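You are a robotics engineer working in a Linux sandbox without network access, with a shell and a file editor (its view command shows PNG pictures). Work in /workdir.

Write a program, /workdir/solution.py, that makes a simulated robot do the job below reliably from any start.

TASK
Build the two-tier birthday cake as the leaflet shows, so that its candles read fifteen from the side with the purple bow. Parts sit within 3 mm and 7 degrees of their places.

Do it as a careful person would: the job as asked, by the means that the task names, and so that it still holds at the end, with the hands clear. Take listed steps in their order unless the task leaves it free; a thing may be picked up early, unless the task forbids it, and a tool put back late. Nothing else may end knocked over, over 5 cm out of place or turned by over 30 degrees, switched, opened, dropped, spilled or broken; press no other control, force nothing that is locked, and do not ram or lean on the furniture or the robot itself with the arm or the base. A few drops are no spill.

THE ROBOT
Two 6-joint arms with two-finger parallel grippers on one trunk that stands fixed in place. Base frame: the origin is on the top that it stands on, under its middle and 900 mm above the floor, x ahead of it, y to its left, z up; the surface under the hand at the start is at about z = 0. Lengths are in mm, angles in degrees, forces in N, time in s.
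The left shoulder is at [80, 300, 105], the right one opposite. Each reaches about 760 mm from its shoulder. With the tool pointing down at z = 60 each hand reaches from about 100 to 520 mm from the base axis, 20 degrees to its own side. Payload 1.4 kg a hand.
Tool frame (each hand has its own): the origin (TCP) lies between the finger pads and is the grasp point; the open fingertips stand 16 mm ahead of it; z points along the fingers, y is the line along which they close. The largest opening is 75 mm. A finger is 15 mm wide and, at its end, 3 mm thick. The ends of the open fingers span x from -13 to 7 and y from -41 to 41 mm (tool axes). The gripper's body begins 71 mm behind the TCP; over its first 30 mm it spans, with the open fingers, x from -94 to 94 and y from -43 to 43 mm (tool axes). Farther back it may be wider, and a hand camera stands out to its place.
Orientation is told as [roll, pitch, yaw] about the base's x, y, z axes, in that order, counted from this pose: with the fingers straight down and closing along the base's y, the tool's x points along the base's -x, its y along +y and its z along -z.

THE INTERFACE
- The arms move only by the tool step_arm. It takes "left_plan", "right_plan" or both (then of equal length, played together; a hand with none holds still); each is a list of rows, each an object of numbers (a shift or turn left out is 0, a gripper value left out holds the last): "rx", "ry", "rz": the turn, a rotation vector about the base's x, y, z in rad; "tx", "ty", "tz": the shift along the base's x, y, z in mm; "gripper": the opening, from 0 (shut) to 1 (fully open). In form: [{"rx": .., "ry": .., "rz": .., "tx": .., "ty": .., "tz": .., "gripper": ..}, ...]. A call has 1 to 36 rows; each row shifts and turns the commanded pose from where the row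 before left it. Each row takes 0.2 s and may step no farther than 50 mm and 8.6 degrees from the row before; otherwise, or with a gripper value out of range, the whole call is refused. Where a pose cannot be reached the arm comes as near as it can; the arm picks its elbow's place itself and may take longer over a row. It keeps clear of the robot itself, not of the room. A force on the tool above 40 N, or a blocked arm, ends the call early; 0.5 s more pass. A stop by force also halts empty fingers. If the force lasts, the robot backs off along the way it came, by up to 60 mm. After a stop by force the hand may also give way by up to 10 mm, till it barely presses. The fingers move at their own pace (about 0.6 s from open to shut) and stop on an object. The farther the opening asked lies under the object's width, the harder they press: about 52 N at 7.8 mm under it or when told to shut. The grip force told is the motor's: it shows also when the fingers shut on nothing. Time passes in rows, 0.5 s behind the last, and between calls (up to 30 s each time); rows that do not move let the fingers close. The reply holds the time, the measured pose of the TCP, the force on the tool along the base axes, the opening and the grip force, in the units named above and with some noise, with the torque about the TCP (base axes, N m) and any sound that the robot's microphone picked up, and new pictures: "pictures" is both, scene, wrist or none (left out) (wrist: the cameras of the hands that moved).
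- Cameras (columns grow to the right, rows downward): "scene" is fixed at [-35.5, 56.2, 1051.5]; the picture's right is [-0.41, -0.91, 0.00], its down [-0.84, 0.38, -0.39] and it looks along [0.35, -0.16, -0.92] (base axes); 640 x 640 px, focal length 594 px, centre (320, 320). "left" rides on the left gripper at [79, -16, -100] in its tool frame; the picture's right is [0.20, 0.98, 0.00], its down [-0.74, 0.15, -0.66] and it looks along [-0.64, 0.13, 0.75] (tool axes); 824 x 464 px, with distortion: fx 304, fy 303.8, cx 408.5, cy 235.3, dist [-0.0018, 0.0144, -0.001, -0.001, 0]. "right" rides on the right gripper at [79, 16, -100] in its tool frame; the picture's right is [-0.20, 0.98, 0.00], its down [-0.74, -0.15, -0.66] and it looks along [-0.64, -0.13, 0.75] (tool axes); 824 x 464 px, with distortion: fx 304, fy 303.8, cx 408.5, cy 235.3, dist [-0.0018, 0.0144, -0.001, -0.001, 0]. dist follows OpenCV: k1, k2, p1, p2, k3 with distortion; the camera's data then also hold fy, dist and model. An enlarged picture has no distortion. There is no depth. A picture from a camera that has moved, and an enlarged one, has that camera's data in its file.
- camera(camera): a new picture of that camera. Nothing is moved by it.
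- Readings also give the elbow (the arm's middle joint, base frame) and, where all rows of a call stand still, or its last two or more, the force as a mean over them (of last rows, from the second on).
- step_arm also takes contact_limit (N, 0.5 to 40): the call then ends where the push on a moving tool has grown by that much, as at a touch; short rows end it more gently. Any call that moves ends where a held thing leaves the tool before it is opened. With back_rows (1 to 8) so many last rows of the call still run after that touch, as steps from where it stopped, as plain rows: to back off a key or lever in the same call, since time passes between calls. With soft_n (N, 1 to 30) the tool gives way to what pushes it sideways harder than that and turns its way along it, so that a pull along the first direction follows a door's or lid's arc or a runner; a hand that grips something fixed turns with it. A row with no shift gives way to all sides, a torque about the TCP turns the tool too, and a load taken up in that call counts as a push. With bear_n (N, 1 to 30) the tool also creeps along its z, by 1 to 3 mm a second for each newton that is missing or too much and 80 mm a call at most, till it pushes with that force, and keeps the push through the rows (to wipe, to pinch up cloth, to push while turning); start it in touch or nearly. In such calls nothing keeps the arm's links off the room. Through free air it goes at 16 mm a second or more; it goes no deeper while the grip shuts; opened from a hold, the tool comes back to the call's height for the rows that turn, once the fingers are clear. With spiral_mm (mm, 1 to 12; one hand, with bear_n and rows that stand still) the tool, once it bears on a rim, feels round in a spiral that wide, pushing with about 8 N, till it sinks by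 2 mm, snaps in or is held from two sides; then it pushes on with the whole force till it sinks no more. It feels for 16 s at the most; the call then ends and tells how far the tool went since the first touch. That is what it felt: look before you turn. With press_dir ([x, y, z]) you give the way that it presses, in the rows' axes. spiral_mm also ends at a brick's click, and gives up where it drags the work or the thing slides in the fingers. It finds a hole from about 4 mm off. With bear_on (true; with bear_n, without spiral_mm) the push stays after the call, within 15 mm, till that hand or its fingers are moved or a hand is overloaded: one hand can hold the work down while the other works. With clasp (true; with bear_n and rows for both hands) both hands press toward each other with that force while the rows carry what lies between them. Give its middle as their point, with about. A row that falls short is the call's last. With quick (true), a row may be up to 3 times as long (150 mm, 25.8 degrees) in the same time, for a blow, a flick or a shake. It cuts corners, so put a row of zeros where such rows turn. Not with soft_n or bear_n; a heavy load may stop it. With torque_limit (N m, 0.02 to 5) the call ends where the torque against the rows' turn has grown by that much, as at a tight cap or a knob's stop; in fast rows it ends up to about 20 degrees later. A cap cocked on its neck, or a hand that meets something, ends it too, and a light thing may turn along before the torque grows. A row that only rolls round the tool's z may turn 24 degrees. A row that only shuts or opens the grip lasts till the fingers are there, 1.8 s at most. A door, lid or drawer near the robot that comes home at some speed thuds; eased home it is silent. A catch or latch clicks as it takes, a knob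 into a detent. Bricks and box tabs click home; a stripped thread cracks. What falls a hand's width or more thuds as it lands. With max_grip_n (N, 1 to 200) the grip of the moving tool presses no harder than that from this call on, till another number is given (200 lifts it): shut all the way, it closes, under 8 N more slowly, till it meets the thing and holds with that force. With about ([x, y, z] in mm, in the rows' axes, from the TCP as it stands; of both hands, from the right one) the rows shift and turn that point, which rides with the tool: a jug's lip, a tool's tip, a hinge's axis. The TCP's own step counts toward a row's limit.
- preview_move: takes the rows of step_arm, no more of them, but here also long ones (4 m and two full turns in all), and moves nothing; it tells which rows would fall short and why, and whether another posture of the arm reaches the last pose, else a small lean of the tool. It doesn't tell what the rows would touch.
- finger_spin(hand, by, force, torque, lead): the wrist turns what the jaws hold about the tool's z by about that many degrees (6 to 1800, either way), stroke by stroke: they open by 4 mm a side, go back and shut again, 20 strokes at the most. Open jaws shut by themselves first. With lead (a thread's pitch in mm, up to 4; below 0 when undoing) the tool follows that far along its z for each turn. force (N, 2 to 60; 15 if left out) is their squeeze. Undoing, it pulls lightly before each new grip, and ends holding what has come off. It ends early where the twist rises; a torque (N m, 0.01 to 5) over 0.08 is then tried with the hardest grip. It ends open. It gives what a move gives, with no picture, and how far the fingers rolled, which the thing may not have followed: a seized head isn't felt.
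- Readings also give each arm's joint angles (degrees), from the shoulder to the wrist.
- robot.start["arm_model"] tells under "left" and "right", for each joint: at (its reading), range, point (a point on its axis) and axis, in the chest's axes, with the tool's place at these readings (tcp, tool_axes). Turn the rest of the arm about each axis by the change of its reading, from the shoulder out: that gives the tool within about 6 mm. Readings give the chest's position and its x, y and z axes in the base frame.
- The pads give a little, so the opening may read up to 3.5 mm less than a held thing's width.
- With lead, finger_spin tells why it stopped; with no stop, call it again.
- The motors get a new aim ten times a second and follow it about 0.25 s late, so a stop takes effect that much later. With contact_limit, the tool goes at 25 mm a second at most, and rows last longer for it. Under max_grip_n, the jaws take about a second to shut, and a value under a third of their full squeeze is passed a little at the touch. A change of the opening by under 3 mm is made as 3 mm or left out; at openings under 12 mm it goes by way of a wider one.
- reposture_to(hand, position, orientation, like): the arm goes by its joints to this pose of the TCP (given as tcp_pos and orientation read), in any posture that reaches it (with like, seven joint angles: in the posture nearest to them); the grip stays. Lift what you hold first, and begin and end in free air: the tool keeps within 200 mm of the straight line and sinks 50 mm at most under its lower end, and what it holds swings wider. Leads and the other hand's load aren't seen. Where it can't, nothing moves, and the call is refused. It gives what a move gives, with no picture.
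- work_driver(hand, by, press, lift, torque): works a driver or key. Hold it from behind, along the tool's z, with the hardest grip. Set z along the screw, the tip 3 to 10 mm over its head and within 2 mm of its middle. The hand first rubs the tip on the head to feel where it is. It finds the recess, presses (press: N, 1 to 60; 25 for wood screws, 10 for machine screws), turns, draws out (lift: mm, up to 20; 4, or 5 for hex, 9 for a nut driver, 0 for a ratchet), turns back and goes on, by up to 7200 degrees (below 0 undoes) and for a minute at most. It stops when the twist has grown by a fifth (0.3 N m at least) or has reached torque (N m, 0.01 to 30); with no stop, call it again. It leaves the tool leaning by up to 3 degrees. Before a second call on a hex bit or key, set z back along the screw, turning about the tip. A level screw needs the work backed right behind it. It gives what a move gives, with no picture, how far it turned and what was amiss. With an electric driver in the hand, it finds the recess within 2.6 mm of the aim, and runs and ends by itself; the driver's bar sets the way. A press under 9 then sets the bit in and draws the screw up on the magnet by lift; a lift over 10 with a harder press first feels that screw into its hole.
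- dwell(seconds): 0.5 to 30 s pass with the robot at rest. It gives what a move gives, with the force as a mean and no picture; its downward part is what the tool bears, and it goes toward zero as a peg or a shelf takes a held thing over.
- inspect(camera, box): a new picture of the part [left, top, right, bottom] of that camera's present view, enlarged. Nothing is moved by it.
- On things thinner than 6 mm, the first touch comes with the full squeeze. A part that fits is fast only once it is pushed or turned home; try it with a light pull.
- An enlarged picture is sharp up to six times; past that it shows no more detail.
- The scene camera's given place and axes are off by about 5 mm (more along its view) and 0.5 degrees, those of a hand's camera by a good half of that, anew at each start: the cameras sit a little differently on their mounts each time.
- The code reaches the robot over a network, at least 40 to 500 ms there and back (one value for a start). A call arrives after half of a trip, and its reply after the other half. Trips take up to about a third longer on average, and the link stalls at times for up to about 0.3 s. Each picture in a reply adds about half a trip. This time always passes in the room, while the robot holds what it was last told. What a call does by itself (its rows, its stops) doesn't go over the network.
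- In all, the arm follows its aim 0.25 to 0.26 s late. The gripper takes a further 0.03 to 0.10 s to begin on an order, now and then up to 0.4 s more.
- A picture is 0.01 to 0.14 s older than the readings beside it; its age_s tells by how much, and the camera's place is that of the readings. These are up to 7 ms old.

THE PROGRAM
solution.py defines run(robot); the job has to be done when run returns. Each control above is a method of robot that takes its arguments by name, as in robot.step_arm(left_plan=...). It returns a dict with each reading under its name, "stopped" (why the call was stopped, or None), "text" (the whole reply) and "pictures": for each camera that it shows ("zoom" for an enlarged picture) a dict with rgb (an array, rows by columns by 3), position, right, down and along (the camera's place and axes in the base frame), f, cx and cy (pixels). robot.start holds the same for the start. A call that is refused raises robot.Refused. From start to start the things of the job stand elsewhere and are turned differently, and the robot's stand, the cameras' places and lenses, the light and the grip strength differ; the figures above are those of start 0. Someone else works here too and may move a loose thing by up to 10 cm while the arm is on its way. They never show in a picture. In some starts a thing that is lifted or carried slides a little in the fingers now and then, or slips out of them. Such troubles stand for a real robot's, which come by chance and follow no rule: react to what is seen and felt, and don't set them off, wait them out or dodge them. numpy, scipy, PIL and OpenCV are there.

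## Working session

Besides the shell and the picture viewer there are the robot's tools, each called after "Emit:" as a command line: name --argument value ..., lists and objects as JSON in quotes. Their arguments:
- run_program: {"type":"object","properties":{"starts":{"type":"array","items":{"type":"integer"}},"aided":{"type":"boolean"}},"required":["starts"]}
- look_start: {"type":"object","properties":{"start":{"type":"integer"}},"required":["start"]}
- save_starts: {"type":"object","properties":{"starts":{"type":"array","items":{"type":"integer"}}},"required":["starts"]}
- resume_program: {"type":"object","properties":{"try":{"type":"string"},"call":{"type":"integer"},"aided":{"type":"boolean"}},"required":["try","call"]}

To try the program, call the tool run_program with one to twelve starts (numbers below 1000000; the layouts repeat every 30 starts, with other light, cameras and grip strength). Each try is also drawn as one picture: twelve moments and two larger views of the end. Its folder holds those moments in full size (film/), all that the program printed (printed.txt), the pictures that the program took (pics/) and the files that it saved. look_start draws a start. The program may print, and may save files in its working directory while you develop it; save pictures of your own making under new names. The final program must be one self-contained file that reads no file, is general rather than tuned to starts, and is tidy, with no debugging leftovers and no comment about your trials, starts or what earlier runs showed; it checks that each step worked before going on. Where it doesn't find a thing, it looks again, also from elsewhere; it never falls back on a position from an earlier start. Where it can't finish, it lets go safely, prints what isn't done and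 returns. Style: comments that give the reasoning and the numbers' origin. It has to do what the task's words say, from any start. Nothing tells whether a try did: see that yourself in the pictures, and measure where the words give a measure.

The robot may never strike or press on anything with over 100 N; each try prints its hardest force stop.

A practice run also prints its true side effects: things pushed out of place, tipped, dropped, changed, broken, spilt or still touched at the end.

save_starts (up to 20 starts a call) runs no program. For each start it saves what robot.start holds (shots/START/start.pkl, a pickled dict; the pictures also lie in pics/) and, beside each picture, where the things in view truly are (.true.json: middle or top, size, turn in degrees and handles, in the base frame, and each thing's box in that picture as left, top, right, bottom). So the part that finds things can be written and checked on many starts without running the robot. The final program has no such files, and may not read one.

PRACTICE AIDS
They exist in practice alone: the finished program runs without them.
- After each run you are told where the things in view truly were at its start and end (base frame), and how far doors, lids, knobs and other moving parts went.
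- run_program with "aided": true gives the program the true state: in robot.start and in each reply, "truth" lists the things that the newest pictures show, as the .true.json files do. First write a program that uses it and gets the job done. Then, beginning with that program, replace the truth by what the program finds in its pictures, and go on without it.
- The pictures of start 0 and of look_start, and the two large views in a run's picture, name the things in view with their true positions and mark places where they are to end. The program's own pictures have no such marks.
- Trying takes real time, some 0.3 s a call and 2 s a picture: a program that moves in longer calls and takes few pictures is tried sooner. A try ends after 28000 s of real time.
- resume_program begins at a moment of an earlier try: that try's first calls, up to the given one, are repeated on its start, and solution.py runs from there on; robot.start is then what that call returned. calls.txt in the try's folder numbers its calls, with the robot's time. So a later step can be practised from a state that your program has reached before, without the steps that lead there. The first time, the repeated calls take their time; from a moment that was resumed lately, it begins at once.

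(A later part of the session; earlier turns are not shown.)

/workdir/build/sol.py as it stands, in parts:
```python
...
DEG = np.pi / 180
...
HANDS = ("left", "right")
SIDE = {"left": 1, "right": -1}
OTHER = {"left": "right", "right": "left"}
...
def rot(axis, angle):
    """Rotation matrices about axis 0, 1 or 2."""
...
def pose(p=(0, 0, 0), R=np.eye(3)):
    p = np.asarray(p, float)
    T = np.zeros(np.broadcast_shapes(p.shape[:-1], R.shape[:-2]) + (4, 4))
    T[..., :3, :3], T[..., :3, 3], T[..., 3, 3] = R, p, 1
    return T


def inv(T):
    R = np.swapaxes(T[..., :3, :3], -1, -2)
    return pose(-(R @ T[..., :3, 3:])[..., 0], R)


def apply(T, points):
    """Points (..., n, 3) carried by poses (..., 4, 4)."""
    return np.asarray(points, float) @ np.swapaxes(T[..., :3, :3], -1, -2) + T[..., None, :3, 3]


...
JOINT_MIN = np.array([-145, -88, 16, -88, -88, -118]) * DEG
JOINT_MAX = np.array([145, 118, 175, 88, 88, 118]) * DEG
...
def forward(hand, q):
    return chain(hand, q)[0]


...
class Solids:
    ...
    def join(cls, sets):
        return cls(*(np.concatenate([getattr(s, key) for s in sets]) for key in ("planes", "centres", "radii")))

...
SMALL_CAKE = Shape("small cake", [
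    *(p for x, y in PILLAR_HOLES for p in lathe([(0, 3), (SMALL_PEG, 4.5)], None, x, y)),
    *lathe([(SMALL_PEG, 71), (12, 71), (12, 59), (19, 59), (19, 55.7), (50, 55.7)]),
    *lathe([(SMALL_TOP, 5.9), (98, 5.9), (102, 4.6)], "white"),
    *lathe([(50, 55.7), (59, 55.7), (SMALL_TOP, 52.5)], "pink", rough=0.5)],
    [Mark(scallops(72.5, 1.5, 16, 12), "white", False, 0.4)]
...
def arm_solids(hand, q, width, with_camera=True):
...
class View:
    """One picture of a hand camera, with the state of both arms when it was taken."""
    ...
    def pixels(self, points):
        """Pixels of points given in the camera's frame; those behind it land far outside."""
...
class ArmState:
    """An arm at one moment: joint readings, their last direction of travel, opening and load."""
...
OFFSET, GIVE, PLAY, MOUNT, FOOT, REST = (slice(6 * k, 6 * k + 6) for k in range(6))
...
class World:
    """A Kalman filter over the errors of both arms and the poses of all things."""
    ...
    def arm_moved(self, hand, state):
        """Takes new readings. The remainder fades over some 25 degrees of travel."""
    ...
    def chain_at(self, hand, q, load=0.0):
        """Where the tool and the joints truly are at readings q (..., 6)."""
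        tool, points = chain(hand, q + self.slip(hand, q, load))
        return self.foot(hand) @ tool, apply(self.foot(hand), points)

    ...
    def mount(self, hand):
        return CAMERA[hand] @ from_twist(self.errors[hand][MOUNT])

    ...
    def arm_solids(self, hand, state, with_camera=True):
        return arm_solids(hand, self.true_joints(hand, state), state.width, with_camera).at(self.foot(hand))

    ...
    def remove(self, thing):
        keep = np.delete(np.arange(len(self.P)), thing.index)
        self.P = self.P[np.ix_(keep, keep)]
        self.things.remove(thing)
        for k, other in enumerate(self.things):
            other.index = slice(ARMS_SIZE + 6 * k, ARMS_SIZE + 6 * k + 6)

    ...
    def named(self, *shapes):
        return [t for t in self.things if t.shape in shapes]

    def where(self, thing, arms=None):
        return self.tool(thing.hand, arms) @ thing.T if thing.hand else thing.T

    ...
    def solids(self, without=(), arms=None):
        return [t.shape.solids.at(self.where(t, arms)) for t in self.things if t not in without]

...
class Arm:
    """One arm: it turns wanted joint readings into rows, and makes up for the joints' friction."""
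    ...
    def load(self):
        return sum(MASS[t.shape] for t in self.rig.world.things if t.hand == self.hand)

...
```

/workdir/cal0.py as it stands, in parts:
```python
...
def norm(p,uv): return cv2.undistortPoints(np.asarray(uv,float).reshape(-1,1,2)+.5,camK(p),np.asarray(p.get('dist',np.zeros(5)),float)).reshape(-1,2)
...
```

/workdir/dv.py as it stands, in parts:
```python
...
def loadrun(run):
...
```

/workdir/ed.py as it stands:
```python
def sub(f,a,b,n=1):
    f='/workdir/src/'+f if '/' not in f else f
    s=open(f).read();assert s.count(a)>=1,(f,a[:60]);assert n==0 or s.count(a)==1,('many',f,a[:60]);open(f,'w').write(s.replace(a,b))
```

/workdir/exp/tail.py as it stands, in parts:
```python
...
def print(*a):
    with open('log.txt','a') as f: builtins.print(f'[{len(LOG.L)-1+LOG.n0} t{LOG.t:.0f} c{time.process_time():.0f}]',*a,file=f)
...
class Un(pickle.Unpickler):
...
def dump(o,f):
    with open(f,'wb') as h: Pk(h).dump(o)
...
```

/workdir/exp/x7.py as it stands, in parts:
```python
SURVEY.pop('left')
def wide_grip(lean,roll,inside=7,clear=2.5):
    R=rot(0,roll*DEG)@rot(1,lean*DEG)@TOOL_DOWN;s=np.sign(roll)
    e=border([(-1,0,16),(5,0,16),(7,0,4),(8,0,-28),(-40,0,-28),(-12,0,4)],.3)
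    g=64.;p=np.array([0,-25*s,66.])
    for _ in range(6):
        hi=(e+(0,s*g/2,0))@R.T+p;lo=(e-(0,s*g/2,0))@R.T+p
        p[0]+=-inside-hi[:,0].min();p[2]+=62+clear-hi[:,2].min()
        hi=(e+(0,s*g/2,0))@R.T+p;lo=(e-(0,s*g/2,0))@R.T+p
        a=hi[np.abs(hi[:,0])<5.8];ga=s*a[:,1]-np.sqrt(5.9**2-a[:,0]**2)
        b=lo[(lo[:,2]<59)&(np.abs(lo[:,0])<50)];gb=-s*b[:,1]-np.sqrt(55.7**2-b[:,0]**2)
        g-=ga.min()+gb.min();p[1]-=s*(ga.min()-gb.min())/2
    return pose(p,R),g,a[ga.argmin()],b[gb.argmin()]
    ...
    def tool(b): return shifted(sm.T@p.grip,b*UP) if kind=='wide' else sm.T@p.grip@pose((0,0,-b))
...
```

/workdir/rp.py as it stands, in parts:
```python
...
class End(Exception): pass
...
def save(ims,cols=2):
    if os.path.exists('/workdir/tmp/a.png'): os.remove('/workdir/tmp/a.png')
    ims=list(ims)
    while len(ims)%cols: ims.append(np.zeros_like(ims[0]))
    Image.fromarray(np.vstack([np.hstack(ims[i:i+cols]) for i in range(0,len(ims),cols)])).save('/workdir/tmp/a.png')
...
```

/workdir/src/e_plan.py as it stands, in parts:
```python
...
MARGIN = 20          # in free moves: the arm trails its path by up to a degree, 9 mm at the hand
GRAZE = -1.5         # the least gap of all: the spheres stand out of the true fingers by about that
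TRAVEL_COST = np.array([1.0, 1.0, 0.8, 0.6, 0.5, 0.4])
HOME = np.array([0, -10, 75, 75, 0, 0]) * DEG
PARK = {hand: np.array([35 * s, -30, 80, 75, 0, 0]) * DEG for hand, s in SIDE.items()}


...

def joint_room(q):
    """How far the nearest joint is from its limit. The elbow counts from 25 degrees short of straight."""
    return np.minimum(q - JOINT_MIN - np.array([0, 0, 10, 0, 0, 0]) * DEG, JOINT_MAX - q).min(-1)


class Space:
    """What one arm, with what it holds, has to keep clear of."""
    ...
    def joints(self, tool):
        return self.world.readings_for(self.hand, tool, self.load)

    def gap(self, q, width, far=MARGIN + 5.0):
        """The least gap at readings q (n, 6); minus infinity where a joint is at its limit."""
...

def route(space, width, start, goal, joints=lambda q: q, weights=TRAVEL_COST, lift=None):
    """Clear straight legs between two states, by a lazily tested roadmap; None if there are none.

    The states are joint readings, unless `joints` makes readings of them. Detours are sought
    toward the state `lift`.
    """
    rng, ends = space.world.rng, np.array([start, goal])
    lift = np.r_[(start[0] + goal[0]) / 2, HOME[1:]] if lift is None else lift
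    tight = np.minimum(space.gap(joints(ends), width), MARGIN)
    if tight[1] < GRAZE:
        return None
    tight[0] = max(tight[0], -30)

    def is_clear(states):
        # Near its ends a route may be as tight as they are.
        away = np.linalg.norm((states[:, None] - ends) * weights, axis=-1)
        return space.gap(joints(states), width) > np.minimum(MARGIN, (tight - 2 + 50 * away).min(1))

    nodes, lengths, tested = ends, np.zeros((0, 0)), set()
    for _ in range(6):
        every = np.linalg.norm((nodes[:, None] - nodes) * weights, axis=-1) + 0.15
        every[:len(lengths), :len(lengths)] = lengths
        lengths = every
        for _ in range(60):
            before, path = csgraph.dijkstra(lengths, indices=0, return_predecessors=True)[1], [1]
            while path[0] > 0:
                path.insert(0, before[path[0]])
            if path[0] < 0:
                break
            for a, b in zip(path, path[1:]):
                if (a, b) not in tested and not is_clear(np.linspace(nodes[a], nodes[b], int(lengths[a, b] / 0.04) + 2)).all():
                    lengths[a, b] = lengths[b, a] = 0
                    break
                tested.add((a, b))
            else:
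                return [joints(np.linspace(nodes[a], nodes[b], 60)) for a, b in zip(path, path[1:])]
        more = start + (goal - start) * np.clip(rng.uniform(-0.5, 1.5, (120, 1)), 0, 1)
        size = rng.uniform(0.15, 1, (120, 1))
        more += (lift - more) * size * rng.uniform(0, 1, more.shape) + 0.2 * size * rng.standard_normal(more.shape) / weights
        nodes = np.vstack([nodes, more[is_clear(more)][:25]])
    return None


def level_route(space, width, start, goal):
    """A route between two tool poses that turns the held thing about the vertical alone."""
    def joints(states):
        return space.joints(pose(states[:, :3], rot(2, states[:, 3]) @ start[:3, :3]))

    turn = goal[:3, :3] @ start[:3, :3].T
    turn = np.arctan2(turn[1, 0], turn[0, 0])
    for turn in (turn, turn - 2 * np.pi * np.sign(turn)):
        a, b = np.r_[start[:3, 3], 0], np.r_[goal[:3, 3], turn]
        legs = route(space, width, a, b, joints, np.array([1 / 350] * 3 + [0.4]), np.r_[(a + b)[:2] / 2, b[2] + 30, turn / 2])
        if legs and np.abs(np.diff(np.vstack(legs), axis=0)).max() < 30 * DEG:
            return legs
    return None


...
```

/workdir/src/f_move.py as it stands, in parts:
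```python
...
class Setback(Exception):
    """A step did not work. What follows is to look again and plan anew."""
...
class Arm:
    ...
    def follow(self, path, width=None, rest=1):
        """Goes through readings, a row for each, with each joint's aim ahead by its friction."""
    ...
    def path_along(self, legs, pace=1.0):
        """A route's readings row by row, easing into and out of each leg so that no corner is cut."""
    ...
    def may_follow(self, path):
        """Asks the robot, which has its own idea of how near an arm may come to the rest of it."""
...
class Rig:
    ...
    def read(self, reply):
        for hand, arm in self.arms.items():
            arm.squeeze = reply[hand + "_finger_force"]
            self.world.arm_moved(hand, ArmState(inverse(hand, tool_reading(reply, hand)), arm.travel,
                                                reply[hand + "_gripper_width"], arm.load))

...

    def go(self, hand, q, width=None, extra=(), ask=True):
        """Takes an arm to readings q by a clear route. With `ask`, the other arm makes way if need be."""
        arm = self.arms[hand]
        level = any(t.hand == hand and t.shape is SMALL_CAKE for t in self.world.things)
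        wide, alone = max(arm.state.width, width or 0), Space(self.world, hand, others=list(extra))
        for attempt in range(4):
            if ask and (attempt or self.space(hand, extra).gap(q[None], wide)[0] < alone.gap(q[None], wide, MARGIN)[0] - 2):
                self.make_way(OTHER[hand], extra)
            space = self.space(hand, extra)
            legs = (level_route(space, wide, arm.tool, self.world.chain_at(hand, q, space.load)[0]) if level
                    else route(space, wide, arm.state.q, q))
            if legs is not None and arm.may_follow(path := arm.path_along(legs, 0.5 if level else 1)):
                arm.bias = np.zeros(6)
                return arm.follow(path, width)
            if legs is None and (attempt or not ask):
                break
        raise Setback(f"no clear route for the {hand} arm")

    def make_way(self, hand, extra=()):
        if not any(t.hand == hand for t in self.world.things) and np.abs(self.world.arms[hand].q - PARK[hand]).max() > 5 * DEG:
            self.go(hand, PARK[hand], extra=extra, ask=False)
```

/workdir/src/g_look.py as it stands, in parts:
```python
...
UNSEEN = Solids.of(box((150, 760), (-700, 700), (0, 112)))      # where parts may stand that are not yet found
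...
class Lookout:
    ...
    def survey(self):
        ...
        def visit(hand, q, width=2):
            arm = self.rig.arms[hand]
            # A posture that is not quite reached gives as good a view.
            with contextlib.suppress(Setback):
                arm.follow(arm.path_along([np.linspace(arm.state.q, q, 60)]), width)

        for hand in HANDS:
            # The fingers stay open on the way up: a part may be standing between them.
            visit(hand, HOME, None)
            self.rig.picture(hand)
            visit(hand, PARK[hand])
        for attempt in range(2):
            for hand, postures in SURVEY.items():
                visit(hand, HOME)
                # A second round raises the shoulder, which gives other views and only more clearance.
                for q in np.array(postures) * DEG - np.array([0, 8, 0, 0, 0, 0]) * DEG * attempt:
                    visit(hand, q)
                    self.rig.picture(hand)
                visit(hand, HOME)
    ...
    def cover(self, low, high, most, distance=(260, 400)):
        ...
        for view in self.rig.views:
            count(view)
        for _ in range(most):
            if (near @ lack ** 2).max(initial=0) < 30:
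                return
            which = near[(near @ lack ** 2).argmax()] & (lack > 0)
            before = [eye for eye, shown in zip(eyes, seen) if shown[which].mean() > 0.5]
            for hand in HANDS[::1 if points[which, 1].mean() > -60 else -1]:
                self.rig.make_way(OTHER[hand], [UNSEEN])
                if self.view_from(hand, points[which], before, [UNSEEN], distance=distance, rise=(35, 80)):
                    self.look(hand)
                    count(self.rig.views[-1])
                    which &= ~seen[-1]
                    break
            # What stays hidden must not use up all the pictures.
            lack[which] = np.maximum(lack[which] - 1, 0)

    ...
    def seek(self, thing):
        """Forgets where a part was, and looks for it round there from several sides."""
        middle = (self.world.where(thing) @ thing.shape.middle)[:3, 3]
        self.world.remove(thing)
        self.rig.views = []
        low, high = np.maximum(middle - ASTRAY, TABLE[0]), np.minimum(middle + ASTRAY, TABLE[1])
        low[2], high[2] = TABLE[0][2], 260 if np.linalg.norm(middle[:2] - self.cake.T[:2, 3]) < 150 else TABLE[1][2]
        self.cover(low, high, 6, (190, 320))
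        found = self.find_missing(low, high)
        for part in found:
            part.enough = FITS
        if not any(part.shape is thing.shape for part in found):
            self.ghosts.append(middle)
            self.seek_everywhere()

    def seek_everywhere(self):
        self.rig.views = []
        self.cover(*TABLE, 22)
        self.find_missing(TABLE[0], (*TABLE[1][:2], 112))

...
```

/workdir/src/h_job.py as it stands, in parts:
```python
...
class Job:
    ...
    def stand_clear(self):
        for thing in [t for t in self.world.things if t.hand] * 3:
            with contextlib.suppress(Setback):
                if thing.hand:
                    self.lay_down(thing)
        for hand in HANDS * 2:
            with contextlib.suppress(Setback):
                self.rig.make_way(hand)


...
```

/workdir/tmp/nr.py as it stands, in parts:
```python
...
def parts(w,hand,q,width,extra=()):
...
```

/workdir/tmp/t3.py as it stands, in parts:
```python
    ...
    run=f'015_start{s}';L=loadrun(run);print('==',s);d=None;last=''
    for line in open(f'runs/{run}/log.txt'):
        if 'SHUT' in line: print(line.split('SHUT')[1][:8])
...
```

View /workdir/tmp/a.png

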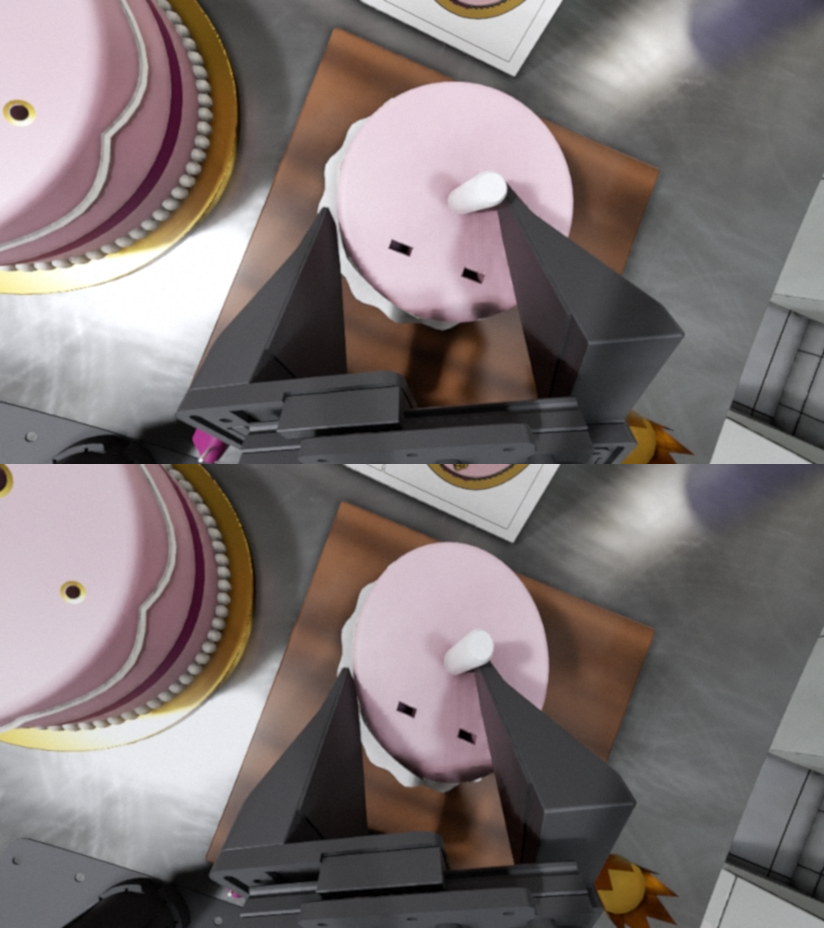

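```bash
cd /workdir; cat tmp/nr.py; cat build.py; cat ed.py; cp -r src src_bak_1430
```

```text
import sys
sys.path.insert(0,'/workdir')
from rp import *
import rp
def parts(w,hand,q,width,extra=()):
    out={}
    sh=w.shunned[hand];w.shunned[hand]=[]
    held=[t for t in w.things if t.hand==hand]
    sp=Space(w,hand,others=[]);base=sp.solids
    def g(sol_):
        sp.solids=sol_;return round(float(sp.gap(q[None],width)[0]),1)
    out['room/self/table']=g(ROOM)
    for t in w.things:
        if t not in held:
            x=g(t.shape.solids.at(w.where(t)))
            if x<min(20,out['room/self/table']-.05): out[t.shape.name+str((w.where(t)[:3,3]).round().astype(int).tolist())]=x
    x=g(w.arm_solids(OTHER[hand],w.arms[OTHER[hand]]))
    if x<min(20,out['room/self/table']-.05): out['other']=x
    for e in extra:
        x=g(e)
        if x<min(20,out['room/self/table']-.05): out['extra']=x
    w.shunned[hand]=sh
    for f in sh:
        x=100*(np.linalg.norm((q-f)*TRAVEL_COST)-8*DEG)
        if x<20: out['shun']=round(x,1)
    out['jr']=round(joint_room(q)/DEG,1)
    return out
_go=Rig.go
seen=[]
def go(self,hand,q,width=None,extra=(),ask=True):
    try: return _go(self,hand,q,width,extra,ask)
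    except Setback as e:
        if 'no clear' in str(e):
            w=self.world;wide=max(w.arms[hand].width,width or 0)
            print('FAIL',self.robot.n,hand,'held',[t.shape.name for t in w.things if t.hand==hand],'wide',wide,'ask',ask)
            print('   start',(w.arms[hand].q/DEG).round(),w.tool(hand)[:3,3].round(),parts(w,hand,w.arms[hand].q,wide,extra))
            print('   goal ',(q/DEG).round(),w.chain_at(hand,q)[0][:3,3].round(),parts(w,hand,q,wide,extra))
            raise End('x')
        raise
Rig.go=go
import re
for spec in sys.argv[1:]:
    s,n=spec.split(':');n=int(n);run=f'017_start{s}'
    cks=sorted(int(re.findall(r'\d+',f)[0]) for f in os.listdir(f'/workdir/runs/{run}') if f.startswith('ck'))
    ck=max(c for c in cks if c<=n)
    if len(spec.split(':'))>1 and ck==n and spec.endswith('') and False: pass
    print('==',s,n,'from',ck)
    job,L=resume(run,ck,n+3)
    try:
        for _ in range(3):
            try: job.fill(job.open_places())
            except Setback as e:
                print('  sb',e)
                with contextlib.suppress(Setback): job.recover(e)
    except End as e: print('end',e)
import glob,sys,os
s='\n\n'.join(open(f).read() for f in sorted(glob.glob('/workdir/src/*.py')))
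os.makedirs('/workdir/build',exist_ok=True)
if not os.path.exists('/workdir/build/sol.py') or open('/workdir/build/sol.py').read()!=s: open('/workdir/build/sol.py','w').write(s)
if sys.argv[0].endswith('build.py'):
    if 'final' in sys.argv: open('/workdir/solution.py','w').write(s)
    if 'dev' in sys.argv:
        a=[x for x in sys.argv[2:] if not x.endswith('.py')];r=(a[0],int(a[1])) if a else None
        x=''.join(open(f).read() for f in sys.argv[2:] if f.endswith('.py'))
        open('/workdir/solution.py','w').write('import os\nos.environ["OPENBLAS_NUM_THREADS"]="1"\n'+s+f'\nRESUME={r!r}\n'+open('/workdir/exp/tail.py').read()+x)
def sub(f,a,b,n=1):
    f='/workdir/src/'+f if '/' not in f else f
    s=open(f).read();assert s.count(a)>=1,(f,a[:60]);assert n==0 or s.count(a)==1,('many',f,a[:60]);open(f,'w').write(s.replace(a,b))
```

```bash
cd /workdir; cat > tmp/e1.py <<'E'
from ed import sub
s=open('/workdir/src/e_plan.py').read()
a=s.index('def route(');b=s.index('def level_route(')
new='''def route(space, width, start, goal, joints=lambda q: q, weights=TRAVEL_COST, lift=None):
    """Clear straight legs between two states; None if there are none.

    The states are joint readings, unless `joints` makes readings of them. A tree of paths grows
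    from each end, at random and toward the state `lift`, till a leg joins the two.
    """
    rng, ends = space.world.rng, np.array([start, goal])
    lift = np.r_[(start[0] + goal[0]) / 2, HOME[1:]] if lift is None else lift
    tight = np.minimum(space.gap(joints(ends), width), MARGIN)
    if tight[1] < GRAZE:
        return None
    tight[0] = max(tight[0], -30)

    def length(a, b):
        return np.linalg.norm((a - b) * weights, axis=-1)

    def reached(a, b, count):
        """For legs from states a to states b: which of `count` states along each are reached."""
        states = np.linspace(a, b, count + 1)[1:].reshape(-1, len(start))
        # Near its ends a route may be as tight as they are.
        need = np.minimum(margin, (tight - 2 + 50 * length(states[:, None], ends)).min(1))
        return np.minimum.accumulate((space.gap(joints(states), width) > need).reshape(count, -1))

    def first_clear(a, b):
        return next((k for k in np.flatnonzero(reached(a, b, 6)[-1])
                     if reached(a[k], b[k], int(length(a[k], b[k]) / 0.04) + 1).all()), None)

    def grow(tree, tips, count=30):
        size = rng.uniform(0.15, 1, (count, 1))
        aims = start + (goal - start) * np.clip(rng.uniform(-0.5, 1.5, (count, 1)), 0, 1)
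        aims += (lift - aims) * size * rng.uniform(0, 1, aims.shape) + 0.2 * size * rng.standard_normal(aims.shape) / weights
        stems = length(aims[:, None], tips).argmin(1)
        # Half of the shoots go any way from anywhere: that is what leads out of a narrow place.
        stems[::2] = rng.integers(len(tips), size=count // 2)
        aims[::2] = tips[stems[::2]] + rng.standard_normal(aims[::2].shape) / weights
        shoots = (aims - tips[stems]) * (0.4 / length(aims, tips[stems]))[:, None]
        shares = reached(tips[stems], tips[stems] + shoots, 10).mean(0)
        tree += [tree[k] + [tips[k] + share * shoot] for k, shoot, share in zip(stems, shoots, shares) if share > 0.15]

    trees = [[start]], [[goal]]
    # Where the full margin leaves no way, half of it has to do.
    for margin in np.clip(np.linspace(1.3, 0.3, 24), 0.5, 1) * MARGIN:
        tips = [np.array([path[-1] for path in tree]) for tree in trees]
        apart = length(tips[0][:, None], tips[1])
        i, j = np.unravel_index(np.argsort(apart * rng.uniform(1, 2, apart.shape), axis=None)[:40], apart.shape)
        if (k := first_clear(tips[0][i], tips[1][j])) is not None:
            path, legs = np.array(trees[0][i[k]] + trees[1][j[k]][::-1]), []
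            while len(path) > 1:
                skip = first_clear(path[:1].repeat(len(path) - 2, 0), path[:1:-1]) if len(path) > 2 else None
                step = 1 if skip is None else len(path) - 1 - skip
                legs.append(joints(np.linspace(path[0], path[step], 60)))
                path = path[step:]
            return legs
        for tree, ends_ in zip(trees, tips):
            grow(tree, ends_)
    return None


'''
open('/workdir/src/e_plan.py','w').write(s[:a]+new+s[b:])
sub('e_plan.py','''PARK = {hand: np.array([35 * s, -30, 80, 75, 0, 0]) * DEG for hand, s in SIDE.items()}
''','''PARKS = {hand: np.array([(swing * s, -30, 80, 75, 0, 0) for swing in (35, 75)]) * DEG for hand, s in SIDE.items()}
''')
sub('e_plan.py','''def joint_room(q):
    """How far the nearest joint is from its limit. The elbow counts from 25 degrees short of straight."""
    return np.minimum(q - JOINT_MIN - np.array([0, 0, 10, 0, 0, 0]) * DEG, JOINT_MAX - q).min(-1)
''','''def joint_room(q):
    """How far the nearest joint is from its limit."""
    return np.minimum(q - USEFUL_MIN, JOINT_MAX - q).min(-1)
''')
sub('e_plan.py','''HOME = np''','''USEFUL_MIN = JOINT_MIN + np.array([0, 0, 10, 0, 0, 0]) * DEG      # an elbow that is nearly straight cannot be steered
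HOME = np''')
sub('g_look.py','visit(hand, PARK[hand])','visit(hand, PARKS[hand][0])',0)
s=open('/workdir/src/f_move.py').read()
a=s.index('    def go(')
new='''    def go(self, hand, q, width=None, extra=(), ask=True):
        """Takes an arm to readings q by a clear route. With `ask`, the other arm makes way if need be."""
        arm = self.arms[hand]
        level = any(t.hand == hand and t.shape is SMALL_CAKE for t in self.world.things)
        wide, alone = max(arm.state.width, width or 0), Space(self.world, hand, others=list(extra))
        start = np.clip(arm.state.q, USEFUL_MIN + 2.5 * DEG, JOINT_MAX - 2.5 * DEG)
        for attempt in range(4):
            if ask and (attempt or self.space(hand, extra).gap(q[None], wide)[0] < alone.gap(q[None], wide, MARGIN)[0] - 2):
                self.make_way(OTHER[hand], [*extra, self.world.arm_solids(hand, ArmState(q, 0, wide))], extra)
            space = self.space(hand, extra)
            legs = (level_route(space, wide, *self.world.chain_at(hand, np.array([start, q]), space.load)[0]) if level
                    else route(space, wide, start, q))
            if legs is not None and arm.may_follow(path := arm.path_along(legs, 0.5 if level else 1)):
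                arm.bias = np.zeros(6)
                return arm.follow(path, width)
            if legs is None and (attempt or not ask):
                break
        self.world.shunned[hand] += [q] * ask
        raise Setback(f"no clear route for the {hand} arm")

    def make_way(self, hand, clear_of=(), extra=()):
        """Parks an empty hand, farther out if the first place is too near to these solids."""
        state = self.world.arms[hand]
        park = PARKS[hand][Space(self.world, hand, others=list(clear_of)).gap(PARKS[hand], state.width, 50).argmax()]
        if not any(t.hand == hand for t in self.world.things) and np.abs(state.q - park).max() > 5 * DEG:
            self.go(hand, park, extra=extra, ask=False)
'''
open('/workdir/src/f_move.py','w').write(s[:a]+new)
sub('g_look.py','self.rig.make_way(OTHER[hand], [UNSEEN])','self.rig.make_way(OTHER[hand], extra=[UNSEEN])')
sub('g_look.py','''        middle = (self.world.where(thing) @ thing.shape.middle)[:3, 3]
        self.world.remove(thing)
''','''        middle = (self.world.where(thing) @ thing.shape.middle)[:3, 3]
        self.rig.stand_back()
        self.world.remove(thing)
''')
sub('g_look.py','''    def seek_everywhere(self):
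''','''    def seek_everywhere(self):
        self.rig.stand_back()
''')
open('/workdir/src/f_move.py','a').write('''
    def stand_back(self):
        """Parks both hands. One may be in the other's way, so each has two goes."""
        for hand in HANDS * 2:
            with contextlib.suppress(Setback):
                self.make_way(hand)
''')
sub('h_job.py','''        for hand in HANDS * 2:
            with contextlib.suppress(Setback):
                self.rig.make_way(hand)
''','''        self.rig.stand_back()
''')
E
python3 tmp/e1.py 2>&1 || PYTHONPATH=$PYTHONPATH:. python3 tmp/e1.py; grep -n "PARK\b" src/*.py
cat > tmp/h1.py <<'E'
# harvest failing route problems using the OLD code
import sys,glob,os
sys.path.insert(0,'/workdir')
E
sed -n 1,5p tmp/h1.py >/dev/null; python3 - <<'E'
import sys;sys.path.insert(0,'/workdir')
from dv import *
w=World({h:ArmState(HOME,np.zeros(6),50) for h in HANDS})
for h in HANDS: print(Space(w,h,others=[]).gap(PARKS[h],50,50))
E
```

```text
[50. 50.]
[50. 50.]
```

```bash
cd /workdir; grep -n "PARKS\|stand_back\|USEFUL_MIN" src/*.py | cut -c1-170; diff -rq src src_bak_1430; ls tmp/*.py | tr '\n' ' '
```

```text
src/e_plan.py:27:USEFUL_MIN = JOINT_MIN + np.array([0, 0, 10, 0, 0, 0]) * DEG      # an elbow that is nearly straight cannot be steered
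src/e_plan.py:29:PARKS = {hand: np.array([(swing * s, -30, 80, 75, 0, 0) for swing in (35, 75)]) * DEG for hand, s in SIDE.items()}
src/e_plan.py:41:    return np.minimum(q - USEFUL_MIN, JOINT_MAX - q).min(-1)
src/f_move.py:229:        start = np.clip(arm.state.q, USEFUL_MIN + 2.5 * DEG, JOINT_MAX - 2.5 * DEG)
src/f_move.py:247:        park = PARKS[hand][Space(self.world, hand, others=list(clear_of)).gap(PARKS[hand], state.width, 50).argmax()]
src/f_move.py:251:    def stand_back(self):
src/g_look.py:58:            visit(hand, PARKS[hand][0])
src/g_look.py:67:                visit(hand, PARKS[hand][0])
src/g_look.py:139:        self.rig.stand_back()
src/g_look.py:153:        self.rig.stand_back()
src/h_job.py:303:        self.rig.stand_back()
Files src/e_plan.py and src_bak_1430/e_plan.py differ
Files src/f_move.py and src_bak_1430/f_move.py differ
Files src/g_look.py and src_bak_1430/g_look.py differ
Files src/h_job.py and src_bak_1430/h_job.py differ
tmp/e1.py tmp/gs.py tmp/gx.py tmp/h1.py tmp/nr.py tmp/t1.py tmp/t2.py tmp/t3.py tmp/v1.py 
```

```bash
cd /workdir; sed -i "s#glob.glob('/workdir/src/\*.py')#glob.glob('/workdir/'+os.environ.get('SRC','src')+'/*.py')#" build.py
mkdir -p tmp/nr; python3 - <<'E'
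s=open('/workdir/tmp/nr.py').read()
s=s.replace("            raise End('x')","            job.rig.views=[];job.q=(hand,q,width,extra,ask);rp.dump(job,f'/workdir/tmp/nr/{s}_{n}.pkl');raise End('x')")
s=s.replace("            print('   start'","            0 and print('   start'").replace("            print('   goal '","            0 and print('   goal '")
open('/workdir/tmp/nrh.py','w').write(s)
E
SRC=src_bak_1430 timeout 560 python3 tmp/nrh.py 93:504 94:457 92:301 84:347 86:236 86:290 90:178 91:299 93:298 2>&1 | grep -v "^  sb" | cut -c1-150; ls tmp/nr
```

```text
== 93 504 from 502
FAIL 504 right held ['red rose'] wide 30.9 ask True
end x
== 94 457 from 455
FAIL 457 left held ['yellow rose'] wide 30.2 ask True
end x
== 92 301 from 301
FAIL 301 right held [] wide 39.4 ask True
end x
== 84 347 from 321
FAIL 347 left held [] wide 39.2 ask False
end x
== 86 236 from 212
FAIL 236 left held [] wide 39.3 ask False
end x
== 86 290 from 279
FAIL 290 right held [] wide 44.0 ask False
end x
== 90 178 from 166
FAIL 178 right held [] wide 38.0 ask False
end x
== 91 299 from 299
FAIL 299 left held [] wide 44.0 ask True
end x
== 93 298 from 253
FAIL 298 right held [] wide 13.2 ask False
end x
84_347.pkl
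86_236.pkl
86_290.pkl
90_178.pkl
91_299.pkl
92_301.pkl
93_298.pkl
93_504.pkl
94_457.pkl
```

```bash
cd /workdir; cat > tmp/nr2.py <<'E'
import sys
sys.path.insert(0,'/workdir')
from rp import *
import rp
class Rb:
    class Refused(Exception): pass
    def preview_move(s,**k): return {'text':''}
rp.LOG=Rb()
moves=[]
def follow(self,path,width=None,rest=1):
    w=self.rig.world;moves.append((self.hand[0],len(path),round(float(self.rig.space(self.hand).gap(path[len(path)//4:-len(path)//4],max(width or 0,self.state.width)).min()))))
    w.arm_moved(self.hand,ArmState(path[-1],np.zeros(6),width or self.state.width));self.aim=forward(self.hand,path[-1])
Arm.follow=follow
for f in sorted(glob.glob('/workdir/tmp/nr/*.pkl')):
    o=[]
    for seed in range(3):
        job=Un(open(f,'rb')).load();job.world.rng=np.random.default_rng(seed);t=time.time();moves.clear()
        try: job.rig.go(*job.q);o.append(f'ok {moves} {time.time()-t:.1f}s')
        except Setback as e: o.append(f'FAIL {time.time()-t:.1f}s')
    print(f[-10:],o)
E
timeout 560 python3 tmp/nr2.py 2>&1 | cut -c1-200
```

```text
Traceback (most recent call last):
  File "/workdir/tmp/nr2.py", line 18, in <module>
    try: job.rig.go(*job.q);o.append(f'ok {moves} {time.time()-t:.1f}s')
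         ~~~~~~~~~~^^^^^^^^
  File "/workdir/build/sol.py", line 1835, in go
    if legs is not None and arm.may_follow(path := arm.path_along(legs, 0.5 if level else 1)):
                            ~~~~~~~~~~~~~~^^^^^^^^^^^^^^^^^^^^^^^^^^^^^^^^^^^^^^^^^^^^^^^^^^^
  File "/workdir/build/sol.py", line 1714, in may_follow
    short = re.search(r"fall short: row (\d+)", self.rig.robot.preview_move(**{self.hand + "_plan": rows})["text"])
                                                ~~~~~~~~~~~~~~~~~~~~~~~~~~~^^^^^^^^^^^^^^^^^^^^^^^^^^^^^^^
  File "/workdir/rp.py", line 18, in f
    if n!=name or ('pictures' in kk)!=('pictures' in k): raise End(f'diverged at {s.n}: {n} {name}')
                                                         ^^^^^^^^^^^^^^^^^^^^^^^^^^^^^^^^^^^^^^^^^^^
rp.End: diverged at 348: step_arm preview_move
```

```bash
cd /workdir; sed -i "s/job=Un(open(f,'rb')).load();/job=Un(open(f,'rb')).load();job.rig.robot=Rb();/" tmp/nr2.py; timeout 560 python3 tmp/nr2.py 2>&1 | cut -c1-200
```

```text
84_347.pkl ["ok [('l', 32, 25)] 0.3s", "ok [('l', 35, 25)] 0.2s", "ok [('l', 30, 25)] 0.1s"]
86_236.pkl ["ok [('l', 25, 25)] 0.1s", "ok [('l', 22, 25)] 0.5s", "ok [('l', 23, 25)] 0.4s"]
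86_290.pkl ["ok [('r', 33, 25)] 0.1s", "ok [('r', 24, 25)] 0.2s", "ok [('r', 31, 25)] 0.2s"]
90_178.pkl ["ok [('r', 58, 25)] 0.1s", "ok [('r', 57, 25)] 0.1s", "ok [('r', 57, 25)] 0.1s"]
91_299.pkl ["ok [('l', 38, 24)] 0.7s", "ok [('l', 30, 25)] 0.6s", "ok [('l', 34, 25)] 0.7s"]
92_301.pkl ['FAIL 0.0s', 'FAIL 0.0s', 'FAIL 0.0s']
93_298.pkl ['FAIL 1.9s', "ok [('r', 52, 13)] 1.7s", 'FAIL 1.6s']
93_504.pkl ["ok [('r', 25, 17)] 0.1s", "ok [('r', 26, 6)] 0.1s", "ok [('r', 26, 12)] 0.1s"]
94_457.pkl ["ok [('l', 24, 25)] 0.1s", "ok [('l', 39, 19)] 0.1s", "ok [('l', 28, 25)] 0.1s"]
```

```bash
cd /workdir; cat > tmp/nr3.py <<'E'
exec(open('/workdir/tmp/nr2.py').read().split('for f in sorted')[0])
exec(open('/workdir/tmp/nr.py').read().split('import rp')[1].split('_go=')[0])
for f in ('92_301','93_298'):
    job=Un(open(f'/workdir/tmp/nr/{f}.pkl','rb')).load();job.rig.robot=Rb();w=job.world;hand,q,width,extra,ask=job.q;wide=max(w.arms[hand].width,width or 0)
    print(f,hand,len(extra),'other',(w.arms[OTHER[hand]].q/DEG).round())
    print('   start',(w.arms[hand].q/DEG).round(),w.tool(hand)[:3,3].round(),parts(w,hand,w.arms[hand].q,wide,extra))
    print('   goal ',(q/DEG).round(),w.chain_at(hand,q)[0][:3,3].round(),parts(w,hand,q,wide,extra))
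    o=OTHER[hand]
    for p in ([35,-30,80,75,0,0],[75,-30,80,75,0,0],[0,-30,80,75,0,0],[35,-45,80,75,0,0],[75,10,80,75,0,0],[100,10,80,75,0,0]):
        p=np.array(p)*DEG*[SIDE[o],1,1,1,1,1]
        print((p/DEG).round(),Space(w,o,others=[w.arm_solids(hand,ArmState(q,0,wide))]).gap(p[None],10,80),Space(w,hand,others=[w.arm_solids(o,ArmState(p,0,10))]).gap(q[None],wide,80))
E
python3 tmp/nr3.py 2>&1 | cut -c1-220
```

```text
92_301 right 0 other [ 35. -30.  80.  75.  -0.  -0.]
   start [ 25.  44.  65.  76.  50. -92.] [387.  33. 122.] {'room/self/table': 25.0, 'jr': np.float64(12.3)}
   goal  [  75.   39.   89.    3.    9. -104.] [140. 294.  50.] {'room/self/table': 17.5, 'other': -10.4, 'jr': np.float64(14.1)}
[ 35. -30.  80.  75.   0.   0.] [-9.76] [-10.41]
[ 75. -30.  80.  75.   0.   0.] [-16.14] [-18.89]
[  0. -30.  80.  75.   0.   0.] [5.79] [-3.36]
[ 35. -45.  80.  75.   0.   0.] [-10.68] [-15.82]
[75. 10. 80. 75.  0.  0.] [40.6] [17.53]
[100.  10.  80.  75.   0.   0.] [39.91] [17.53]
93_298 right 3 other [-68.  27.  67.  68. -16. -29.]
   start [-36. -30.  80.  75.   1.   0.] [ 223. -422.  368.] {'room/self/table': 25.0, 'jr': np.float64(12.9)}
   goal  [137. -28. 145.  78. -63.  66.] [  94. -107.  181.] {'room/self/table': 25.0, 'jr': np.float64(7.7)}
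[ 35. -30.  80.  75.   0.   0.] [80.] [33.32]
[ 75. -30.  80.  75.   0.   0.] [80.] [33.32]
[  0. -30.  80.  75.   0.   0.] [80.] [33.32]
[ 35. -45.  80.  75.   0.   0.] [70.19] [33.32]
[75. 10. 80. 75.  0.  0.] [80.] [33.32]
[100.  10.  80.  75.   0.   0.] [80.] [33.32]
```

```bash
cd /workdir; sed -i 's/PARKS = {hand: np.array(\[(swing \* s, -30, 80, 75, 0, 0) for swing in (35, 75)\]) \* DEG for hand, s in SIDE.items()}/PARKS = {hand: np.array([(35 * s, -30, 80, 75, 0, 0), (75 * s, 0, 65, 80, 0, 0)]) * DEG for hand, s in SIDE.items()}/' src/e_plan.py; python3 tmp/nr2.py 2>&1 | grep 92_ | cut -c1-200
cat > tmp/f1.py <<'E'
import sys;sys.path.insert(0,'/workdir')
from rp import *
import rp,re
rp.LOG=None
ims=[]
for s in range(84,96):
    run=f'017_start{s}';L=loadrun(run)
    cks=sorted(int(re.findall(r'\d+',f)[0]) for f in os.listdir(f'/workdir/runs/{run}') if f.startswith('ck'))
    w=Un(open(f'/workdir/runs/{run}/ck{cks[len(cks)//2]}.pkl','rb')).load().world
    for h in HANDS:
        v=View(h,L[0][2]['pictures'][h],w.arms);wd=L[0][2][h+'_gripper_width']
        tiles=[]
        for sg in (-1,1):
            P=np.array([(-12,0,4),(-1,0,16),(5,0,16),(7,0,4),(7,5.5,4),(5,2.5,16),(5,0,16)],float);P[:,1]=sg*(P[:,1]+wd/2)
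            u=v.pixels(apply(inv(w.mount(h)),P));c=u[2].round()+(0,6);k=4;n=34
            M=np.array([[k,0,k*(n/2-c[0])],[0,k,k*(n/2-c[1])]]);im=cv2.warpAffine(v.rgb,M,(n*k,n*k),flags=cv2.INTER_CUBIC)
            im=(255*(im/255.)**.6).astype(np.uint8)
            cv2.polylines(im,[((np.c_[u,np.ones(len(u))]@M.T)*16).astype(np.int32)],False,(0,255,0),1,cv2.LINE_AA,4);ims.append(im)
    print(s,[w.errors[h][MOUNT][:3].round(1).tolist() for h in HANDS],np.sqrt(np.diag(w.P)[18:21]).round(1))
save(ims,8)
E
python3 tmp/f1.py
```

```text
92_301.pkl ["ok [('l', 10, 25), ('r', 29, 25)] 0.1s", "ok [('l', 10, 25), ('r', 28, 25)] 0.1s", "ok [('l', 10, 25), ('r', 33, 24)] 0.2s"]
84 [[2.4, 0.5, -0.9], [-2.8, 0.6, -6.8]] [0.5 0.3 0.3]
85 [[1.0, 1.2, -1.1], [1.1, 0.5, 1.2]] [0.5 0.2 0.2]
86 [[2.5, -1.2, 1.6], [-0.2, 1.9, -2.7]] [0.5 0.3 0.3]
87 [[3.0, -1.9, 1.5], [0.1, 1.3, -3.5]] [0.5 0.2 0.3]
88 [[-0.8, 0.3, -3.0], [2.2, 1.4, 2.1]] [0.5 0.2 0.2]
89 [[0.1, -4.0, 1.9], [-2.7, -4.4, 1.7]] [0.5 0.2 0.2]
90 [[-1.4, -1.0, 0.1], [1.2, 1.9, 0.2]] [0.5 0.2 0.3]
91 [[-3.8, -1.0, 0.0], [-1.7, -0.6, -0.4]] [0.5 0.2 0.3]
92 [[-1.8, 1.2, 0.6], [-1.6, 0.7, 2.1]] [0.5 0.4 0.3]
93 [[2.7, -1.0, 2.4], [-2.0, 1.3, 2.0]] [0.5 0.2 0.2]
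94 [[1.6, -1.7, 2.3], [1.8, -1.1, 6.3]] [0.5 0.2 0.2]
95 [[1.0, 0.7, 1.3], [0.6, -0.5, -7.7]] [0.5 0.2 0.2]
```

View /workdir/tmp/a.png

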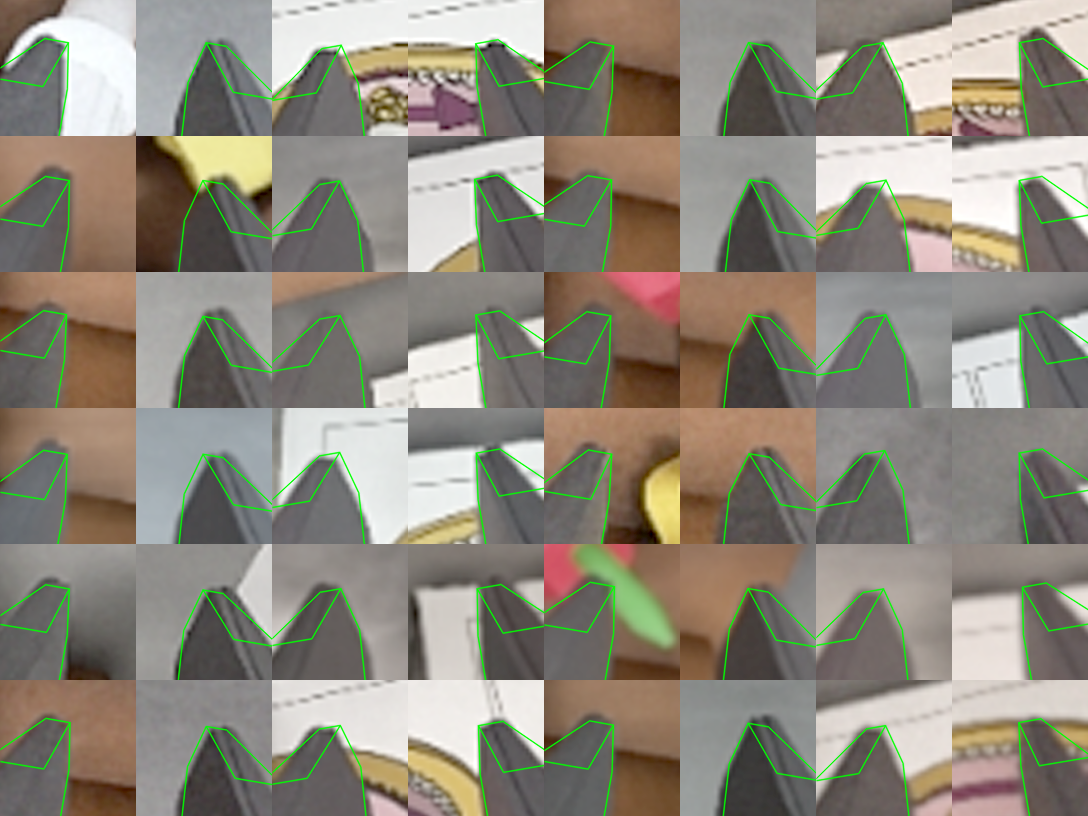

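```bash
cd /workdir; cat > tmp/w1.py <<'E'
import sys;sys.path.insert(0,'/workdir')
from rp import *
import rp,re
rp.LOG=None
exec('def wide_grip'+open('/workdir/exp/x7.py').read().split('def wide_grip')[1].split('# kind')[0])
for l,r in itertools.product((20,30,40),(10,12,14)):
    T,g,a,b=wide_grip(l,r);print(l,r,T[:3,3].round(1),round(g,1),a.round(1),b.round(1))
for d in sorted(glob.glob('/workdir/runs/024_*')):
    t=open(d+'/log.txt').read().split('\n')
    k=[x for x in t if 'shot free' in x]
    if not k: continue
    for x in k[:3]:
        n=int(x[1:].split()[0]);w=Un(open(f'{d}/w{n}.pkl','rb')).load();sm=w.named(SMALL_CAKE)[0];G=inv(sm.T)@w.tool('right');sp=np.arctan2(-G[1,2],-G[0,2]);
        y=G[:3,1];sp=np.arctan2(-y[0],y[1]);G=pose(R=rot(2,-sp))@G
        nx=[y for y in t[t.index(x)+1:t.index(x)+4] if 'SHUT' in y or 'shot up' in y]
        print(d[-3:],n,G[:3,3].round(1),'roll %.1f'%(np.arcsin(G[2,1])/DEG),' | '.join(y.split('] ',1)[1].replace('SHUT w0','')[:75] for y in nx)[:150])
E
python3 tmp/w1.py
```

```text
20 10 [  3.1 -24.7  73.6] 68.4 [  2.7   5.2 100.9] [ -1.2 -55.7  52.7]
20 12 [  3.1 -24.6  72.2] 70.1 [  3.1   5.  101.7] [ -1.2 -55.7  50. ]
20 14 [  3.1 -24.4  70.6] 72.1 [  3.5   4.8 102.5] [ -1.2 -55.7  47.1]
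30 10 [  5.2 -25.5  72.8] 66.3 [ 1.8  5.6 87.2] [ -1.6 -55.7  53. ]
30 12 [  5.2 -25.6  71.4] 67.6 [ 2.1  5.5 87.5] [ -1.6 -55.7  50.5]
30 14 [  5.2 -25.7  70. ] 68.9 [ 2.4  5.4 87.8] [ -1.6 -55.7  47.8]
40 10 [  7.  -25.7  71.5] 65.4 [ 1.3  5.8 81.4] [ -1.4 -55.7  53.3]
40 12 [  7.  -25.8  70.2] 66.4 [ 1.4  5.7 81.5] [ -1.4 -55.7  50.8]
40 14 [  7.  -26.   68.8] 67.6 [ 1.8  5.6 81.8] [ -1.7 -55.7  48.2]
121 33 [  7.8 -25.6  70.1] roll 11.2 SHUT! w0 75.1 ask 64.4 max 200: 65.0/4.4(1.1) 64.4/1.9
121 43 [  6.9 -25.4  70.4] roll 12.3 SHUT! w0 75.1 ask 63.4 max 200: 64.1/4.8(1.1) 63.5/1.7
121 54 [  7.4 -25.5  69.7] roll 11.4  75.1 ask 62.4 max 200: 63.2/5.5(1.1) 63.2/6.4 62.9/4.2 62.9/4.1 62.9/4.5 | SHUT! w0 75.1 ask 62.4 max 200: 63.2/5.5(1.1) 63.2/6.4 62.9/4.2 62.9/4.1 6
123 33 [  7.3 -25.2  69.6] roll 12.0  74.9 ask 6.4 max 5: 67.1/5.1(1.2) 66.7/4.1 66.7/4.7 67.1/4.3 67.1/4.8 | SHUT! w0 74.9 ask 6.4 max 5: 67.1/5.1(1.2) 66.7/4.1 66.7/4.7 67.1/4.3 67.1/
123 48 [  7.6 -25.3  70.1] roll 11.5  74.9 ask 6.4 max 7: 67.1/4.7(1.5) 67.1/5.0 67.1/5.3 67.1/5.5 67.1/6.0 | SHUT! w0 74.9 ask 6.4 max 7: 67.1/4.7(1.5) 67.1/5.0 67.1/5.3 67.1/5.5 67.1/
123 66 [  5.  -21.2  85.6] roll 13.0  74.1 ask 6.4 max 7: 18.7/3.9(5.2) 16.4/6.5 16.4/7.0 16.4/7.1 16.4/6.7 | shot up 4.3 0.1 [ 323. -304.  146.] [([323.0, -309.0, 73.0], 0, -89.0)]
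125 33 [  7.  -26.6  70.7] roll 11.8  74.7 ask 64.4 max 200: 65.0/4.8(0.9) 65.0/6.0 65.0/6.1 65.0/6.1 65.0/5.5 | SHUT! w0 74.7 ask 64.4 max 200: 65.0/4.8(0.9) 65.0/6.0 65.0/6.1 65.0/6.1 6
125 54 [  6.  -25.7  71.3] roll 12.3 SHUT! w0 74.9 ask 63.4 max 200: 63.5/5.9(1.1) 63.3/5.3
125 65 [  7.  -25.7  70.7] roll 11.4  75.0 ask 62.4 max 200: 63.8/10.5(1.2) 63.6/9.2 63.8/10.8 63.3/6.6 62.9/4.8 | SHUT! w0 75.0 ask 62.4 max 200: 63.8/10.5(1.2) 63.6/9.2 63.8/10.8 63.3/6
126 33 [  6.6 -25.5  70.2] roll 12.3 SHUT! w0 74.9 ask 62.4 max 200: 60.1/8.6(1.5)
126 42 [  7.1 -25.8  70.8] roll 12.4 SHUT! w0 74.9 ask 60.4 max 200: 59.8/0.4(1.4)
126 52 [  6.6 -26.4  70.5] roll 11.8 SHUT! w0 74.9 ask 58.4 max 200: 58.0/17.9(1.2) 59.4/0.6
127 32 [  6.8 -25.   70.5] roll 12.2  74.9 ask 6.4 max 5: 65.2/9.0(1.7) 59.8/20.4 55.8/7.1 55.4/6.2 55.4/6.4 | shot up 55.4 5.8 [ 286. -426.  117.] [([311.0, -430.0, 86.0], 1, -87.0)]
127 54 [  5.3 -25.8  73.6] roll 10.4  74.9 ask 6.4 max 7: 63.4/13.5(1.7) 58.3/21.1 57.6/4.4 57.6/4.0 57.6/3.9 | shot up 57.6 3.8 [ 285. -429.  118.] [([309.0, -432.0, 83.0], 4, -84.0)]
127 75 [  6.4 -25.9  70.2] roll 12.1  74.9 ask 6.4 max 7: 64.1/8.8(1.5) 61.2/3.9 60.5/3.4 59.8/2.8 59.8/2.2 | shot up 31.7 0.3 [ 296. -435.  130.] [([311.0, -426.0, 73.0], 0, -79.0)]
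130 33 [  7.1 -26.1  70.5] roll 12.3 SHUT! w0 75.0 ask 62.4 max 200: 60.5/6.3(1.2)
130 42 [  6.9 -25.9  70.9] roll 12.2 SHUT! w0 75.0 ask 60.4 max 200: 59.0/8.5(1.3)
130 54 [  7.8 -25.9  69.6] roll 11.9 SHUT! w0 74.9 ask 58.4 max 200: 56.6/10.2(1.4)
```

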